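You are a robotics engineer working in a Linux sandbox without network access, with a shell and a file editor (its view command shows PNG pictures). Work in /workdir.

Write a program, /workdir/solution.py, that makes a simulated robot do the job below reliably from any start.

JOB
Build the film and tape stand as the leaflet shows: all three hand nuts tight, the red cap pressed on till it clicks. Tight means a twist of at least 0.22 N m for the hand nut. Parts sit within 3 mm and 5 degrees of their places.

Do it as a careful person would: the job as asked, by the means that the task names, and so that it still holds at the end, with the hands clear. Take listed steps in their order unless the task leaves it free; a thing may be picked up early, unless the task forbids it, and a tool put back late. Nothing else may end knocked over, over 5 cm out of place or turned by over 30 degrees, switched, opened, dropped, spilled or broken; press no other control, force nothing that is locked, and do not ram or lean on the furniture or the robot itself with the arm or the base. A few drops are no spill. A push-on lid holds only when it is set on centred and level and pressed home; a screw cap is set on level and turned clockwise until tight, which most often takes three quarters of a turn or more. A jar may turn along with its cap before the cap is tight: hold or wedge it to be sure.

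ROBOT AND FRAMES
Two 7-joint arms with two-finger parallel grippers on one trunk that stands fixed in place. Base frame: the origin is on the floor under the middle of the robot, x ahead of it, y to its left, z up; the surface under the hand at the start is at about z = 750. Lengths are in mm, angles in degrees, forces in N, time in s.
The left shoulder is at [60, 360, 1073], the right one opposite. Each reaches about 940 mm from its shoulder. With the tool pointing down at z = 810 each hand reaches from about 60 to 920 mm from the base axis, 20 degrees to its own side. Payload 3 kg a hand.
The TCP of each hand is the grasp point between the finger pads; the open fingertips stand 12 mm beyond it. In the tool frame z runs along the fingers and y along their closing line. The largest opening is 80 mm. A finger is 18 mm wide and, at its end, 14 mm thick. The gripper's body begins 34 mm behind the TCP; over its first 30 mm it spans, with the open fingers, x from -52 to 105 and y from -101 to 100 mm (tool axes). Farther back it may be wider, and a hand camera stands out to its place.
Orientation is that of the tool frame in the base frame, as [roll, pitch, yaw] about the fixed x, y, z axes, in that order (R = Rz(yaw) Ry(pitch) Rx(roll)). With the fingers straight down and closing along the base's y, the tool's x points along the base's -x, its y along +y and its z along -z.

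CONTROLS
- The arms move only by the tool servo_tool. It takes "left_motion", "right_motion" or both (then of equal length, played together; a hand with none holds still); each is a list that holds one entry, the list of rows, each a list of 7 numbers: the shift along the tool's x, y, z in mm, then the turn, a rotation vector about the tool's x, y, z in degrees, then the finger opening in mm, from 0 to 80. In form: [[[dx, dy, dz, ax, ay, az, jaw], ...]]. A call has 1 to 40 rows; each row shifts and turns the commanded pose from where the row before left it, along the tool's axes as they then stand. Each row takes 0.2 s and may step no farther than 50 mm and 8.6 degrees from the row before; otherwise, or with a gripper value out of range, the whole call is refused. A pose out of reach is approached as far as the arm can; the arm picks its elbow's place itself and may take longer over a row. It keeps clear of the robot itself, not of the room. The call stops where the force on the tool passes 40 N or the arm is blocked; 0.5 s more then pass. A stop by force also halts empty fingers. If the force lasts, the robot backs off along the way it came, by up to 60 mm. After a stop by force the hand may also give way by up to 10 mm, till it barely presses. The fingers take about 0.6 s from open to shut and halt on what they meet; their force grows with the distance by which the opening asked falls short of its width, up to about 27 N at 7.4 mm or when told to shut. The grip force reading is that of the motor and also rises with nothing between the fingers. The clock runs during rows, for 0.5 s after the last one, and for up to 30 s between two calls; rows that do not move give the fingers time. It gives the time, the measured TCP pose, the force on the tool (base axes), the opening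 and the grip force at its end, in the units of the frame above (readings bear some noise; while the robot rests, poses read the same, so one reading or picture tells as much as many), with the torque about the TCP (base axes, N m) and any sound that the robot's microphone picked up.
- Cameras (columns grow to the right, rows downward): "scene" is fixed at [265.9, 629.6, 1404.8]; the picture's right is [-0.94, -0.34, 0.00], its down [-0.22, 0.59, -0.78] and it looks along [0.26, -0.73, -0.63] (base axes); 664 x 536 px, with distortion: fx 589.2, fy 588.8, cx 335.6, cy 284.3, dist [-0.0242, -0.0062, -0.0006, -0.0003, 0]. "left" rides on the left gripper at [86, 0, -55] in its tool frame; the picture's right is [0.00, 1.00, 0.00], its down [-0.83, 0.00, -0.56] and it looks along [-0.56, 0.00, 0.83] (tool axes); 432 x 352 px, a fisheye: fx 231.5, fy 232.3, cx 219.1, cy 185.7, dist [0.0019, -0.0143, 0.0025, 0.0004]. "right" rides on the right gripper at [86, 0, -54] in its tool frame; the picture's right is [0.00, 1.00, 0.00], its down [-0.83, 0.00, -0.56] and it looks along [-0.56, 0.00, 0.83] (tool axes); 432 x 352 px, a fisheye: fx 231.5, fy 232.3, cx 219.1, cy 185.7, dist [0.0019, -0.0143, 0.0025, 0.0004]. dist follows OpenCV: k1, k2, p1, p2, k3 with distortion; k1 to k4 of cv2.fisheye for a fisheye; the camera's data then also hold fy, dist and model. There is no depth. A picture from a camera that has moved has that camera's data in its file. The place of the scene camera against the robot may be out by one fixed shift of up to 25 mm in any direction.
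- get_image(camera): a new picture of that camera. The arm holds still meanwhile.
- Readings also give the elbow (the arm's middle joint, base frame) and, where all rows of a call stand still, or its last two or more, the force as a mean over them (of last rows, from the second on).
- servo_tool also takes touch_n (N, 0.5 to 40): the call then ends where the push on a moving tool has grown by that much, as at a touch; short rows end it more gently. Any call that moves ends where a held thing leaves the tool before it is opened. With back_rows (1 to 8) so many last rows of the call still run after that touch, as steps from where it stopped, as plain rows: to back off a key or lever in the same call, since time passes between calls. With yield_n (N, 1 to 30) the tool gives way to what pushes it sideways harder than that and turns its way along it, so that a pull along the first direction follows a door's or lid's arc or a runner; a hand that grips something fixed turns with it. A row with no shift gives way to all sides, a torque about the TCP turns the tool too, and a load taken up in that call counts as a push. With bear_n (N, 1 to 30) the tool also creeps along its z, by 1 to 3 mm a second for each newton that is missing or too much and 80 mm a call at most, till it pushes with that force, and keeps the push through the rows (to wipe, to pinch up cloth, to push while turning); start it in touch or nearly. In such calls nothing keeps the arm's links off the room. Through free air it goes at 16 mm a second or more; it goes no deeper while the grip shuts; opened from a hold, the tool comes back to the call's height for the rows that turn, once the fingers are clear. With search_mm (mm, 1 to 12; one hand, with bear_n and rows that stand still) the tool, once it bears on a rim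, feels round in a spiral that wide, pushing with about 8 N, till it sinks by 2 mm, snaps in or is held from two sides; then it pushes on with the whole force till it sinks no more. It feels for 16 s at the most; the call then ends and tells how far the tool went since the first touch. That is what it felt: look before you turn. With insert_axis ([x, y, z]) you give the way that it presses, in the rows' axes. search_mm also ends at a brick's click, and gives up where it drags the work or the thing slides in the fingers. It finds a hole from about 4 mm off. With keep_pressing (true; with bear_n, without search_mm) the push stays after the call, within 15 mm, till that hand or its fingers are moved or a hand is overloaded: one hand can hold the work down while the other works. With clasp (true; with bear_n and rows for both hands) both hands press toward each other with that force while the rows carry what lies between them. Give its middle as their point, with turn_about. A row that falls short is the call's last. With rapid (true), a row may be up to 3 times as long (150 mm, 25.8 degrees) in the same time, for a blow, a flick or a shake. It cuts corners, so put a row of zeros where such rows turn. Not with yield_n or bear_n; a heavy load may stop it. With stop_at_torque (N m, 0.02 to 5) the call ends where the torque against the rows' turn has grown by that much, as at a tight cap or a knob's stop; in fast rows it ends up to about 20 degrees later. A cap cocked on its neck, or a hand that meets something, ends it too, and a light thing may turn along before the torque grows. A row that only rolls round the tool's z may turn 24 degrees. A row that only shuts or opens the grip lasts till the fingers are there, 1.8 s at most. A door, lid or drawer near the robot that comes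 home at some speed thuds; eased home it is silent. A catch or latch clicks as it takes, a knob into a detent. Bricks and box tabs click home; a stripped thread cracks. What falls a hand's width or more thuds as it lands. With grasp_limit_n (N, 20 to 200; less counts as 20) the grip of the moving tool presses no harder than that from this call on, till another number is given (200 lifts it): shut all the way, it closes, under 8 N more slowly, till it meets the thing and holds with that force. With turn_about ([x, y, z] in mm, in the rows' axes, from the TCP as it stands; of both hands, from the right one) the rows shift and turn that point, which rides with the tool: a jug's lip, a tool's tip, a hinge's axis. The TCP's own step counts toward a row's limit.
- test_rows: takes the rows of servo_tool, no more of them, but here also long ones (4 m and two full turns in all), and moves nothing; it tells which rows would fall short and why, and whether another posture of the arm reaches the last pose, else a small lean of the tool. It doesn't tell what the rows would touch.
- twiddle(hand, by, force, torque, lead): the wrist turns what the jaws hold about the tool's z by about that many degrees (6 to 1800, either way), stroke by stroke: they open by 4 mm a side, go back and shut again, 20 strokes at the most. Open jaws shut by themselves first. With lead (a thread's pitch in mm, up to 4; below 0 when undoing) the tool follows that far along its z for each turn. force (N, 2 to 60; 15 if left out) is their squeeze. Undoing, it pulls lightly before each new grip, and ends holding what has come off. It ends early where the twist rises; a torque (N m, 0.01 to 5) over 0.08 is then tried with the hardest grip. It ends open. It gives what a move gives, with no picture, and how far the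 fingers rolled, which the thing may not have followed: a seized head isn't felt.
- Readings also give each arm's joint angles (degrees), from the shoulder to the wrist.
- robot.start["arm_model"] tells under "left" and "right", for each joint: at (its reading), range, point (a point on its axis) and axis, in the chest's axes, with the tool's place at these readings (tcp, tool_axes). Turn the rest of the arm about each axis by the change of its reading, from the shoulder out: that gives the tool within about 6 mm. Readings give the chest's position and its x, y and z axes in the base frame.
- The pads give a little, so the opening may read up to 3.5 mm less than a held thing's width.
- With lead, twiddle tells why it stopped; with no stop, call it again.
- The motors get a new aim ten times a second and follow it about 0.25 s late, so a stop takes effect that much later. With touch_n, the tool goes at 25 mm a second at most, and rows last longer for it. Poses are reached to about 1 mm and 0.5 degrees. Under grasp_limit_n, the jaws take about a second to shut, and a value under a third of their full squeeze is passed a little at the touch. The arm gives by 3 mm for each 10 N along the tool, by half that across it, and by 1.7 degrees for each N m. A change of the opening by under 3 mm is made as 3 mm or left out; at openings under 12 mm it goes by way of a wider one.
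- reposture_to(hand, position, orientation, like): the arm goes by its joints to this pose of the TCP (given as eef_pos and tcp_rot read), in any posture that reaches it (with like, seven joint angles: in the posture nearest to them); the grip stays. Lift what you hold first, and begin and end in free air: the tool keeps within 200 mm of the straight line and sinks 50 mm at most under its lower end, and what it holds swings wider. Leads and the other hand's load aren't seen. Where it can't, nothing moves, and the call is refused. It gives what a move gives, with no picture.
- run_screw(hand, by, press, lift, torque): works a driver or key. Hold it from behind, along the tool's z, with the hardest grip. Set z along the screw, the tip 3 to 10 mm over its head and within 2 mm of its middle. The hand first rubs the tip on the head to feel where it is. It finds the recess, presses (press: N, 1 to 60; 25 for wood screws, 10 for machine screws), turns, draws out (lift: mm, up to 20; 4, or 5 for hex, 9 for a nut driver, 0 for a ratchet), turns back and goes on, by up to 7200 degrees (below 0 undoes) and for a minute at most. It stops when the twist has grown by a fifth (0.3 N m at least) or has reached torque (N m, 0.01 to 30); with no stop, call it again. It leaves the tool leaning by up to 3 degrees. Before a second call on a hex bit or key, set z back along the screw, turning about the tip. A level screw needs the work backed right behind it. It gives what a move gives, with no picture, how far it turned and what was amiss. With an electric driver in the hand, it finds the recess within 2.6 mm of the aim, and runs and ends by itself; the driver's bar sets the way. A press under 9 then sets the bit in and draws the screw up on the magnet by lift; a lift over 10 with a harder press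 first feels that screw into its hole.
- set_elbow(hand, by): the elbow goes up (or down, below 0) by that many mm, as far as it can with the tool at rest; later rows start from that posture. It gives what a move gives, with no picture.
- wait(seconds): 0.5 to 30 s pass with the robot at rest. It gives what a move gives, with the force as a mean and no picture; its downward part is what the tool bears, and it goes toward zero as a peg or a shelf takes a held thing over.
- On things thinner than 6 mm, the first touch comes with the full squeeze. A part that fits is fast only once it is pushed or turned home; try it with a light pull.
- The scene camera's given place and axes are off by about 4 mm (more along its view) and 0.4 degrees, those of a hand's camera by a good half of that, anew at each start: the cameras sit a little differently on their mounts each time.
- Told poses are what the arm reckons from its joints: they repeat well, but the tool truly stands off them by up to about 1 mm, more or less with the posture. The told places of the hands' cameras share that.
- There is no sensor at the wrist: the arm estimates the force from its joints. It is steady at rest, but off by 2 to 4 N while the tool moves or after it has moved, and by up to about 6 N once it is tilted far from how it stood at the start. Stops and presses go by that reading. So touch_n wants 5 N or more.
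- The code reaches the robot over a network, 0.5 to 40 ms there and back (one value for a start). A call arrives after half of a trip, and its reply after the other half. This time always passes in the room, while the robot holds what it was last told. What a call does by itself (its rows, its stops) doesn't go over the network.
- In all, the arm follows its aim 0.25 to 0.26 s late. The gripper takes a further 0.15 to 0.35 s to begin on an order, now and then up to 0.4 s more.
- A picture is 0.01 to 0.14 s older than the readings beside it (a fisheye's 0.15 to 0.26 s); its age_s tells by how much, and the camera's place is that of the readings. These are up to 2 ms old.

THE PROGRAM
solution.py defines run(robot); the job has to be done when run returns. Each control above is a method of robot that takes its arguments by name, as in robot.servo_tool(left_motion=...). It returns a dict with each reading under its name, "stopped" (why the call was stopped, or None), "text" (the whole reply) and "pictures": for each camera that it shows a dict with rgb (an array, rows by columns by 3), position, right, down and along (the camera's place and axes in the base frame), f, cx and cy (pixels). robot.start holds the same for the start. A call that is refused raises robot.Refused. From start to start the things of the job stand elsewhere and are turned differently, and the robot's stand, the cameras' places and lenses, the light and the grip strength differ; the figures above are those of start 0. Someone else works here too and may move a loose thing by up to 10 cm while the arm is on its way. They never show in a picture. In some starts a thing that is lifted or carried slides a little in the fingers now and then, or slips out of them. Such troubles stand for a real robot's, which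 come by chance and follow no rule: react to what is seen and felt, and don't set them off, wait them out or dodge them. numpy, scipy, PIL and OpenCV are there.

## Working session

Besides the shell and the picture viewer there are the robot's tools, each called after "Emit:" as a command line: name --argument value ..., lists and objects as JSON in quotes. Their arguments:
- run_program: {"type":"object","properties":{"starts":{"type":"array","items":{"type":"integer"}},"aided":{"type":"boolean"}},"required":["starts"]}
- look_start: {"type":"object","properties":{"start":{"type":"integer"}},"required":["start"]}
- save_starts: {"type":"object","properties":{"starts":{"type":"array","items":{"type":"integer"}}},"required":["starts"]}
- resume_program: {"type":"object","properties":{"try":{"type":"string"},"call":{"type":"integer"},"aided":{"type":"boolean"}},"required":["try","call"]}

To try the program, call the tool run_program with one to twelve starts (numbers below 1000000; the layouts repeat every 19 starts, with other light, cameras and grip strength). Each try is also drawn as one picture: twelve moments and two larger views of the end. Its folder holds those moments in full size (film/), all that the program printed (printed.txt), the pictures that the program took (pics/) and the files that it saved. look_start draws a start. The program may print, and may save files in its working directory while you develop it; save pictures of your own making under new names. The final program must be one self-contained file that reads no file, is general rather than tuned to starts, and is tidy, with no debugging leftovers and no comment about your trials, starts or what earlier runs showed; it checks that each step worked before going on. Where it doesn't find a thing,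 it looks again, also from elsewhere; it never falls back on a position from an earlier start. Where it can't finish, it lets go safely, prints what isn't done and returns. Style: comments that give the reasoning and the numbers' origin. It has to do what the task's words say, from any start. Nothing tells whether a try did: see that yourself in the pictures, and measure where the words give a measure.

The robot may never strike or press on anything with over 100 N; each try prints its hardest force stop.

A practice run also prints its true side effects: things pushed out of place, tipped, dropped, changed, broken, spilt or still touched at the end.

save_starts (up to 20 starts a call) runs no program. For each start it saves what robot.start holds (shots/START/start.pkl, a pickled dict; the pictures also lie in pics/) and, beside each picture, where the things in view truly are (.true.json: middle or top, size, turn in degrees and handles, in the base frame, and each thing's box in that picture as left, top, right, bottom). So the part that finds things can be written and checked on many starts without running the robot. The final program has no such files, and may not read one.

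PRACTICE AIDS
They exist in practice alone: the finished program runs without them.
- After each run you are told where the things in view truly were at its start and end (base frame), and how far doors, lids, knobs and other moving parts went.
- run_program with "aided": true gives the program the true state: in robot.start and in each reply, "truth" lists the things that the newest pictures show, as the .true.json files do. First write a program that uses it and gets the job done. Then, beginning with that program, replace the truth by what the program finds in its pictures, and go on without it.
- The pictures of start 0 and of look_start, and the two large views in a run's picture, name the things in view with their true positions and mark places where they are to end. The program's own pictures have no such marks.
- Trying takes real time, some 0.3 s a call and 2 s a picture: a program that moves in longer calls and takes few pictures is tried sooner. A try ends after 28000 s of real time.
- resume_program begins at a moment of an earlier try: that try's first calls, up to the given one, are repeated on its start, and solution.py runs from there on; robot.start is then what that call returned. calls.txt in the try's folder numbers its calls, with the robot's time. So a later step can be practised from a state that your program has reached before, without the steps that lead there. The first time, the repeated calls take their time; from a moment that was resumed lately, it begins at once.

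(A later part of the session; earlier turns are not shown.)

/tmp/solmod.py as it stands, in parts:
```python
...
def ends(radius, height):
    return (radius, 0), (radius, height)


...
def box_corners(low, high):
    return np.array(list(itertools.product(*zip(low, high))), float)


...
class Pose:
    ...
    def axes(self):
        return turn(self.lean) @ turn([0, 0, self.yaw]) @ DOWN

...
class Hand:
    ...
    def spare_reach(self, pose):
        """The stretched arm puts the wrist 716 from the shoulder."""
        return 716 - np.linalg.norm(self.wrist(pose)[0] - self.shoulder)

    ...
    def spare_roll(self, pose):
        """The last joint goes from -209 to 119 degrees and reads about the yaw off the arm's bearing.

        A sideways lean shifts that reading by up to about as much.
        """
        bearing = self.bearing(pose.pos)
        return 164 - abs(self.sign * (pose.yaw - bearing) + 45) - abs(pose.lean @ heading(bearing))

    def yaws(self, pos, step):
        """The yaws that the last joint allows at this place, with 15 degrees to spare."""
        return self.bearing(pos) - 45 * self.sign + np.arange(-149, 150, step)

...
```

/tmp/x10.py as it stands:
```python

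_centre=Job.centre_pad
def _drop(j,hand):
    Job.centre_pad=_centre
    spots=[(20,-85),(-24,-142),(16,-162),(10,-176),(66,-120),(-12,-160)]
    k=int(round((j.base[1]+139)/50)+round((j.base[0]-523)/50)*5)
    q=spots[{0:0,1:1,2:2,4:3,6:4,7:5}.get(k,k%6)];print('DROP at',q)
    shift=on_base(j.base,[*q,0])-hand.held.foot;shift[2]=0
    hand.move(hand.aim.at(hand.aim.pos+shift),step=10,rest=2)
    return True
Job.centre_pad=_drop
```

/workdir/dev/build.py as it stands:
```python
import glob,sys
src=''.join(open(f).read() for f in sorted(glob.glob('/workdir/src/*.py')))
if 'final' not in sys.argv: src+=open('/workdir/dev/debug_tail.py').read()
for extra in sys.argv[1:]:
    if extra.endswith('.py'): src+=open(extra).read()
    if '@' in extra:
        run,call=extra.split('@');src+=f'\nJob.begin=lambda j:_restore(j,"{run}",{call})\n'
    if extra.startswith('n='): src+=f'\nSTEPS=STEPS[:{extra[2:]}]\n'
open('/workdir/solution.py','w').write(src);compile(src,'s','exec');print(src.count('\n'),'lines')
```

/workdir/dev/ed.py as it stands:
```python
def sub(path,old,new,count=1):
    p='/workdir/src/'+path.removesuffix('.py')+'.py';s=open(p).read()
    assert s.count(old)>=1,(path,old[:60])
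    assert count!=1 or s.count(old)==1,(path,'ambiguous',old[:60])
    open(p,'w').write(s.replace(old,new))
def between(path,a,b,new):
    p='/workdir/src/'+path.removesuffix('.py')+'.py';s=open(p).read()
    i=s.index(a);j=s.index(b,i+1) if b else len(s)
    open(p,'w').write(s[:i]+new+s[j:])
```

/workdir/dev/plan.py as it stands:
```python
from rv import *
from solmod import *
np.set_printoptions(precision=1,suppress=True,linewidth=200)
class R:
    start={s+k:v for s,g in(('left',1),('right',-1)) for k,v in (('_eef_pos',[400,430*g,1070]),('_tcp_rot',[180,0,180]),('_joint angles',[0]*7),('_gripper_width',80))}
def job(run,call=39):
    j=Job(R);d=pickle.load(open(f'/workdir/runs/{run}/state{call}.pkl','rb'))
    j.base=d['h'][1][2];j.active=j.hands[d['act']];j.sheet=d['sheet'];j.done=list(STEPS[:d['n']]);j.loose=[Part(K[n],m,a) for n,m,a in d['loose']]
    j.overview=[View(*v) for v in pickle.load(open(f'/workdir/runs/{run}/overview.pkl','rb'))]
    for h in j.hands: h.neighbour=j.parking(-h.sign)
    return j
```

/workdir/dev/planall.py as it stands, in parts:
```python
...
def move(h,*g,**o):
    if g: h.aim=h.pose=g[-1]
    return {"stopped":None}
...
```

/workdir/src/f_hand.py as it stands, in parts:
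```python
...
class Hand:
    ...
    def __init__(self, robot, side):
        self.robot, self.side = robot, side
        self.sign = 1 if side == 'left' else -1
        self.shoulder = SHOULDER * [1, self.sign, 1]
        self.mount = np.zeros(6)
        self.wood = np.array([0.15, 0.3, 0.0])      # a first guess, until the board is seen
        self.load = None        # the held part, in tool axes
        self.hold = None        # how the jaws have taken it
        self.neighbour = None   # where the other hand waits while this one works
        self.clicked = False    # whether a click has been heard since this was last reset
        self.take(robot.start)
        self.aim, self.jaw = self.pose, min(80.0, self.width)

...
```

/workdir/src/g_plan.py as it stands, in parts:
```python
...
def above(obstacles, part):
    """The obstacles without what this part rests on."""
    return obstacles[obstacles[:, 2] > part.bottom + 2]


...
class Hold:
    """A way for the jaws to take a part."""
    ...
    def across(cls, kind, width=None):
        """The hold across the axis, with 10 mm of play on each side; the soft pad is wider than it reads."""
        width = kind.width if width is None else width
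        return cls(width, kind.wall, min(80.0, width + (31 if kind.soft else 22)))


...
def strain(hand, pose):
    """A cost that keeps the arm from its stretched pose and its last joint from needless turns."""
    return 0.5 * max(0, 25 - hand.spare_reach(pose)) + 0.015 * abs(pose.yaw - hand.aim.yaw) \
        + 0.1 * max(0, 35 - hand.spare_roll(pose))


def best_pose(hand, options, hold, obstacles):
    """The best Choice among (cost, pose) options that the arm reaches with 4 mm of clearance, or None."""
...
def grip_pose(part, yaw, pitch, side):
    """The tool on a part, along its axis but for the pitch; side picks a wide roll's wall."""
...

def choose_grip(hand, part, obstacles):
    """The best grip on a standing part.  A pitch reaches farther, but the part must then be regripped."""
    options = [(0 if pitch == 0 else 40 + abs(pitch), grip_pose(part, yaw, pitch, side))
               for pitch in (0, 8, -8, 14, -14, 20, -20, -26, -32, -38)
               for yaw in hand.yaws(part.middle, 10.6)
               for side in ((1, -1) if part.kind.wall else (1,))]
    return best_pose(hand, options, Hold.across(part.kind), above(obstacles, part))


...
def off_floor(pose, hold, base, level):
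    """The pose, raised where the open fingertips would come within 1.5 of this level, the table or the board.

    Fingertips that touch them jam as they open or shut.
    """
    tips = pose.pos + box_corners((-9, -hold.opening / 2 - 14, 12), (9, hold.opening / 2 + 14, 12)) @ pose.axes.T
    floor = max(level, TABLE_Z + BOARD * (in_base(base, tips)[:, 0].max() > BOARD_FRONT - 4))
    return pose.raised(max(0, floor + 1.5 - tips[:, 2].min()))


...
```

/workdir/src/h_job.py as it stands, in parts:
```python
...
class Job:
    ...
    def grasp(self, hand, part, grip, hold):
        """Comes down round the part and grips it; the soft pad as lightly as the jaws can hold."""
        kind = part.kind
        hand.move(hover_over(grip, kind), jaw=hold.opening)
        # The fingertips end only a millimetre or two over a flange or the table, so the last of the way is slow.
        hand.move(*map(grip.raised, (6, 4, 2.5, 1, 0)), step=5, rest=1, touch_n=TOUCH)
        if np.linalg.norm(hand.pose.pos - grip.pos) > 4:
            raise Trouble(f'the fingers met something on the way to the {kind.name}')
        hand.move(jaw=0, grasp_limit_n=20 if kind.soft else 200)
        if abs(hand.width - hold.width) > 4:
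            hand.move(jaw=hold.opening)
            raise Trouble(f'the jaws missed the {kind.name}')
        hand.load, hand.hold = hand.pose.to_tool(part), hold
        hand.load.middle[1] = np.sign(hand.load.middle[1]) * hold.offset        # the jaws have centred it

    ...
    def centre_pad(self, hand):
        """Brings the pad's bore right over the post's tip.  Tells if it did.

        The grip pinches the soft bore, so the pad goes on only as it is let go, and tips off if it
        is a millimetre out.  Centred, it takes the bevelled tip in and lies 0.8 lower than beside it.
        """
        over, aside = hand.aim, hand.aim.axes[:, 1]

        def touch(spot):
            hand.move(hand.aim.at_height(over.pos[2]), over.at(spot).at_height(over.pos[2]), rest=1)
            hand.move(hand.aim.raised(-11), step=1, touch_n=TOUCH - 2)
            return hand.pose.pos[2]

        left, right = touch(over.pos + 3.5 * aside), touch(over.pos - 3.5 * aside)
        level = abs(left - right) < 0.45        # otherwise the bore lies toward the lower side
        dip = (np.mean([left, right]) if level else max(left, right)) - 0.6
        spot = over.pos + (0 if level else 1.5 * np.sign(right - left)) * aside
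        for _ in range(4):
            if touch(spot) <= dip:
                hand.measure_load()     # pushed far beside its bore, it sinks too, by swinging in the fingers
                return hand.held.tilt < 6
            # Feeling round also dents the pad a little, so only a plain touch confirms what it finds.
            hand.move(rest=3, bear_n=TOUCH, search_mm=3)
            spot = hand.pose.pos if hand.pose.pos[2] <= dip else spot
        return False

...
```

```bash
cd /workdir && cat > /tmp/e4.py <<'EOF'
from ed import *
sub('g_plan','''    """A cost that keeps the arm from its stretched pose and its last joint from needless turns."""
    return 0.5 * max(0, 25 - hand.spare_reach(pose)) + 0.015 * abs(pose.yaw - hand.aim.yaw) \\
        + 0.1 * max(0, 35 - hand.spare_roll(pose))
''','''    """A cost that keeps the arm from its stretched pose, from needless turns, and from grips that have failed."""
    misses = sum(np.linalg.norm(pose.pos - miss.pos) < 12 and abs(pose.axes[:, 1] @ miss.axes[:, 1]) > 0.94
                 for miss in hand.misses)       # that is, with the closing line within 20 degrees
    return 0.5 * max(0, 25 - hand.spare_reach(pose)) + 0.015 * abs(pose.yaw - hand.aim.yaw) \\
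        + 0.1 * max(0, 35 - hand.spare_roll(pose)) + 30 * misses
''')
sub('f_hand','''        self.neighbour = None ''','''        self.misses = []        # the poses in which a grasp has failed
        self.neighbour = None ''')
sub('h_job','''        if np.linalg.norm(hand.pose.pos - grip.pos) > 4:
''','''        if np.linalg.norm(hand.pose.pos - grip.pos) > 4:
            hand.misses.append(grip)
''')
sub('h_job','''            hand.move(jaw=hold.opening)
            raise''','''            hand.misses.append(grip)
            hand.move(jaw=hold.opening)
            raise''')
sub('g_plan','''def choose_grip(hand, part, obstacles):
    """The best grip on a standing part.  A pitch reaches farther, but the part must then be regripped."""
    options = [(0 if pitch == 0 else 40 + abs(pitch), grip_pose(part, yaw, pitch, side))
               for pitch in (0, 8, -8, 14, -14, 20, -20, -26, -32, -38)
               for yaw in hand.yaws(part.middle, 10.6)
               for side in ((1, -1) if part.kind.wall else (1,))]
    return best_pose(hand, options, Hold.across(part.kind), above(obstacles, part))
''','''def fingertips(pose, hold):
    """The corners of the open fingers' ends."""
    return pose.pos + box_corners((-9, -hold.opening / 2 - 14, 12), (9, hold.opening / 2 + 14, 12)) @ pose.axes.T


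def choose_grip(hand, part, obstacles):
    """The best grip on a standing part.  A pitch reaches farther, but the part must then be regripped."""
    hold, bottom, options = Hold.across(part.kind), part.bottom, []
    for pitch, yaw, side in itertools.product((0, 8, -8, 14, -14, 20, -20, -26, -32, -38), hand.yaws(part.middle, 10.6),
                                              (1, -1) if part.kind.wall else (1,)):
        pose = grip_pose(part, yaw, pitch, side)
        dug_in = max(0, bottom - fingertips(pose, hold)[:, 2].min())        # downhill of a flat part that leans
        options.append(((40 + abs(pitch) if pitch else 0) + 15 * dug_in, pose))
    return best_pose(hand, options, hold, above(obstacles, part))
''')
sub('g_plan','''    tips = pose.pos + box_corners((-9, -hold.opening / 2 - 14, 12), (9, hold.opening / 2 + 14, 12)) @ pose.axes.T
    floor''','''    tips = fingertips(pose, hold)
    floor''')
EOF
dev/py /tmp/e4.py; grep -n "hand.misses\|misses" src/*.py | wc -l; python3 dev/build.py /tmp/x10.py n=1; (dev/py -u dev/planall.py > /tmp/planall.txt 2>&1 &)
```

```text
6
2151 lines
```

Emit:
run_program --starts '[117]' --aided true

```text
start 117: the program ran to its end; ended at 384 s after 193 calls; force stops 0; side effects: none; picture: runs/058_start117/film.png
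truly, at the start (base frame, mm): tape hub middle [573.0, 150.0, 782.0], turned -90.0 degrees; clear tape roll middle [806.0, 303.0, 779.0], turned -5.0 degrees; cover disc middle [563.0, -335.0, 765.0], turned -90.0 degrees; tape hub middle [535.0, 324.0, 782.0], turned -49.0 degrees; red tape roll middle [713.0, 162.0, 780.0], turned 159.0 degrees; cover disc middle [563.0, -459.0, 765.0], turned -90.0 degrees; brake pad middle [872.0, -444.0, 754.0], turned -107.0 degrees; film seat middle [686.0, -429.0, 766.0], turned 170.0 degrees; black film roll middle [706.0, -517.0, 806.0], turned 15.0 degrees; film cone middle [684.0, -303.0, 772.0], turned -173.0 degrees; brass spacer middle [692.0, -154.0, 763.0], turned -29.0 degrees; film guide middle [763.0, -390.0, 806.0], turned -90.0 degrees; pin cap middle [756.0, 0.0, 764.0], turned -162.0 degrees; hand nut middle [686.0, -18.0, 764.0], turned 45.0 degrees; hand nut middle [674.0, 45.0, 764.0], turned 179.0 degrees; hand nut middle [724.0, -101.0, 764.0], turned 28.0 degrees
truly, at the end (base frame, mm): tape hub middle [573.0, 150.0, 782.0], turned -90.0 degrees; clear tape roll middle [806.0, 303.0, 779.0], turned -5.0 degrees; cover disc middle [563.0, -335.0, 765.0], turned -90.0 degrees; tape hub middle [535.0, 324.0, 782.0], turned -49.0 degrees; red tape roll middle [713.0, 162.0, 780.0], turned 159.0 degrees; cover disc middle [563.0, -459.0, 765.0], turned -90.0 degrees; brake pad middle [587.0, -218.0, 770.0], turned -26.0 degrees; film seat middle [686.0, -429.0, 766.0], turned 170.0 degrees; black film roll middle [706.0, -517.0, 806.0], turned 15.0 degrees; film cone middle [684.0, -303.0, 772.0], turned -173.0 degrees; brass spacer middle [692.0, -154.0, 763.0], turned -29.0 degrees; film guide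 middle [763.0, -390.0, 806.0], turned -90.0 degrees; pin cap middle [756.0, 0.0, 764.0], turned -162.0 degrees; hand nut middle [686.0, -18.0, 764.0], turned 45.0 degrees; hand nut middle [674.0, 45.0, 764.0], turned 179.0 degrees; hand nut middle [724.0, -101.0, 764.0], turned 28.0 degrees
[0] ! STOP c 48 stopped in row 30 (right hand): the held thing left the tool; the commanded pose is now the measured one
[0] the right hand was stopped in row 30 (right hand): the held thing left the tool; the commanded pose is now the measured one
[1] END t 384.2 calls 193 pics 77 cpu 48 elbow [303. 118.]
```

```bash
cd /workdir; cat /tmp/planall.txt | cut -c1-220; grep -E "DROP|anyway|grip v|touch|RISE|SETDOWN|no longer|met some" runs/058_start117/log.txt | sed -n '/DROP/,$p' | grep -v " 93[0-9]\." | cut -c1-150 | head
```

```text
0 15s pad:r(87,y51,p20,s61) down[-209.    0.] nut:r(17,y162,p0,s117)
1 19s seat:r(64,y34,p20,s26) down[-212.    0.] spacer:r(43,y206,p0,s54) nut:l(15,y-142,p0,s47)
2 13s cap:r(32,y-41,p0,s17) spacer:r(19,y-34,p0,s54) nut:l(57,y-16,p8,s14) down[-202.    0.]
3 13s pad:r(52,y7,p14,s22) down[-209.    0.] seat:r(15,y59,p0,s167) spacer:r(26,y179,p0,s131) nut:r(35,y158,p0,s84) nut:r(36,y152,p0,s62)
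4 19s pad:r(60,y131,p14,s227) down[-209.    0.] cap:r(21,y-1,p0,s106) nut:l(25,y-23,p0,s47) nut:l(15,y5,p0,s8) nut:r(57,y180,p14,s145) down[-202.    0.]
5 11s 
6 18s cap:l(68,y-181,p20,s133) down[-194.    0.]
7 28s DRAG [ 31. -47.   0.] cost60 y188 p20 CLEAR guide:r(-3,y-3,p0,s48) down[-196. -280.] CLEAR roll:r(-8,y-11,p0,s139) down[-213. -120.] pad:r(114,y196,p32,s3) down[-209.   40.] nut:l(55,y-3,p14,s22) down[-202.  -40.] 
8 20s CLEAR guide:r(-3,y4,p0,s51) down[-196. -280.] DRAG [-49. -27.   0.] cost26 y174 p26 pad:r(62,y34,p14,s1) down[-209.    0.] cap:r(69,y170,p8,s22) down[-194.    0.] spacer:r(15,y145,p0,s66) nut:r(67,y-8,p14,s15) down
9 16s nut:r(63,y174,p14,s171) down[-202.    0.]
10 11s nut:l(15,y18,p0,s33)
11 18s spacer:r(39,y174,p0,s127) nut:l(61,y-177,p20,s108) down[-202.    0.]
12 14s cap:r(52,y-37,p14,s120) down[-194.    0.] spacer:r(73,y6,p8,s24) down[-195.    0.] nut:r(36,y-19,p0,s38)
13 11s seat:r(29,y9,p0,s39) cap:r(32,y118,p0,s147) spacer:r(15,y132,p0,s127)
14 13s spacer:l(35,y-172,p0,s146)
15 12s pad:r(97,y67,p20,s21) down[-209.    0.] spacer:r(23,y-3,p0,s66) nut:l(17,y-199,p0,s103)
16 12s pad:r(63,y34,p14,s9) down[-209.    0.] nut:r(21,y2,p0,s34)
17 15s cap:r(79,y22,p8,s117) down[-194.    0.] spacer:r(39,y201,p0,s200)
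18 19s CLEAR roll:r(-5,y-4,p0,s97) down[-213.  -80.] cap:r(20,y-3,p0,s56) spacer:r(73,y180,p20,s93) down[-195.    0.] nut:r(39,y136,p0,s192)
DROP at (66, -120)
RISE None
  anyway v[67, 68, 69, 70, 71] [ 637.7 -210.6  763.9] -> brake pad m=[ 638.4 -210.9  766.9] ax=[21.3  0.8] r=1.16 t22 e154
  grip v72 right brake pad m=[ 637.  -210.8  767.6] ax=[21.6  0.6] r=1.16 tcp=[ 640.4 -210.7  775.9] yaw=165 lean=[-0.6 22.1] w38 spare=118
    r t=344 c172 touch [ 640.2 -211.4  776.4] y165 F[-1.8  0.5  1.9] w68.9 g0.0  
RISE 0.3
```

```bash
cd /workdir && cat > /tmp/e5.py <<'EOF'
from ed import *
sub('h_job','# Feeling round also dents the pad a little, so only a plain touch confirms what it finds.','# Feeling round pushes sideways as well, so only a plain touch confirms what it finds.')
EOF
dev/py /tmp/e5.py; diff -r /tmp/src_055 src | grep '^>' | cut -c1-140 | head -90; python3 dev/build.py
```

```text
>         self.misses = []        # the poses in which a grasp has failed
>     """A cost that keeps the arm from its stretched pose, from needless turns, and from grips that have failed."""
>     misses = sum(np.linalg.norm(pose.pos - miss.pos) < 12 and abs(pose.axes[:, 1] @ miss.axes[:, 1]) > 0.94
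>                  for miss in hand.misses)       # that is, with the closing line within 20 degrees
>         + 0.1 * max(0, 35 - hand.spare_roll(pose)) + 30 * misses
> def fingertips(pose, hold):
>     """The corners of the open fingers' ends."""
>     return pose.pos + box_corners((-9, -hold.opening / 2 - 14, 12), (9, hold.opening / 2 + 14, 12)) @ pose.axes.T
> 
> 
>     hold, bottom, options = Hold.across(part.kind), part.bottom, []
>     for pitch, yaw, side in itertools.product((0, 8, -8, 14, -14, 20, -20, -26, -32, -38), hand.yaws(part.middle, 10.6),
>                                               (1, -1) if part.kind.wall else (1,)):
>         pose = grip_pose(part, yaw, pitch, side)
>         dug_in = max(0, bottom - fingertips(pose, hold)[:, 2].min())        # downhill of a flat part that leans
>         options.append(((40 + abs(pitch) if pitch else 0) + 15 * dug_in, pose))
>     return best_pose(hand, options, hold, above(obstacles, part))
>     tips = fingertips(pose, hold)
> def choose_drag(hand, part, way, obstacles, fixed):
>     The shift goes roughly this way, in degrees from the arm's bearing.  With the jaws wide open
>     the hand stands 47 to one side, clear of what blocks a centred grip.
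>     forward = turn([0, 0, hand.bearing(part.middle) + way])
>     spot = part.middle + part.frame @ (UP * height / 2 + 0.55 * top_radius * forward[:, 0])
>     for ahead, aside in itertools.product((10, 25, 50), (-50, -25, 25, 50)) if touch else ():
>         shift = forward @ [ahead, aside, 0]
>         if rod_gap(part.middle + 0.3 * shift, moved.middle, part.kind.radius, obstacles) > 6 \
> ATTEMPTS = 7    # at one step of the leaflet
>     def around(self, part, skip_parts=()):
>         """The obstacles to a grip along this part's axis.  The plate is none right where the foot rests on it."""
>         obstacles = self.obstacles(skip_parts=(part, *skip_parts))
>         if not over_plate(self.base, part.middle, part.kind.tiers[0][0] - 3):
>             return obstacles
>         return obstacles[(obstacles[:, 2] > self.base[2] + 1) | (np.linalg.norm(obstacles[:, :3] - part.foot, axis=1) > 60)]
> 
>     def stands(self, part):
>         """Whether the part rests on its foot; the pad leans by up to 25 degrees on the plate's edge."""
>         return part.tilt < (30 if part.kind is PAD and over_plate(self.base, part.middle, PAD.radius) else FALLEN)
> 
>         choices = []
>             choice = choose_grip(hand, part, self.around(part, skip_parts)) if self.stands(part) \
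>                 else choose_fallen_grip(hand, part, self.obstacles(skip_parts=(part, *skip_parts)), self.base)
>         """For a part that no hand can grip: moves one of the fewest neighbours aside, or else draws it out."""
>         fixed = self.around(part, self.loose)
>         cornered = part.kind in (PAD, SEAT) and self.stands(part) and not choose_grip(hand, part, fixed)
>             drags = (choose_drag(hand, part, way, self.around(part, group), fixed) for way in (180, 90, 270, 0))
>             drag = cornered and next(filter(None, drags), None)
>             hand.misses.append(grip)
>             hand.misses.append(grip)
>         over, aside = hand.aim, hand.aim.axes[:, 1]
>         def touch(spot):
>             hand.move(hand.aim.at_height(over.pos[2]), over.at(spot).at_height(over.pos[2]), rest=1)
>         left, right = touch(over.pos + 3.5 * aside), touch(over.pos - 3.5 * aside)
>         spot = over.pos + (0 if level else 1.5 * np.sign(right - left)) * aside
>         for _ in range(4):
>             if touch(spot) <= dip:
>             # Feeling round pushes sideways as well, so only a plain touch confirms what it finds.
>             hand.move(rest=3, bear_n=TOUCH, search_mm=3)
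>             spot = hand.pose.pos if hand.pose.pos[2] <= dip else spot
>         for attempt in range(ATTEMPTS + 1):
>                 if attempt == ATTEMPTS:
>                     break
2138 lines
```

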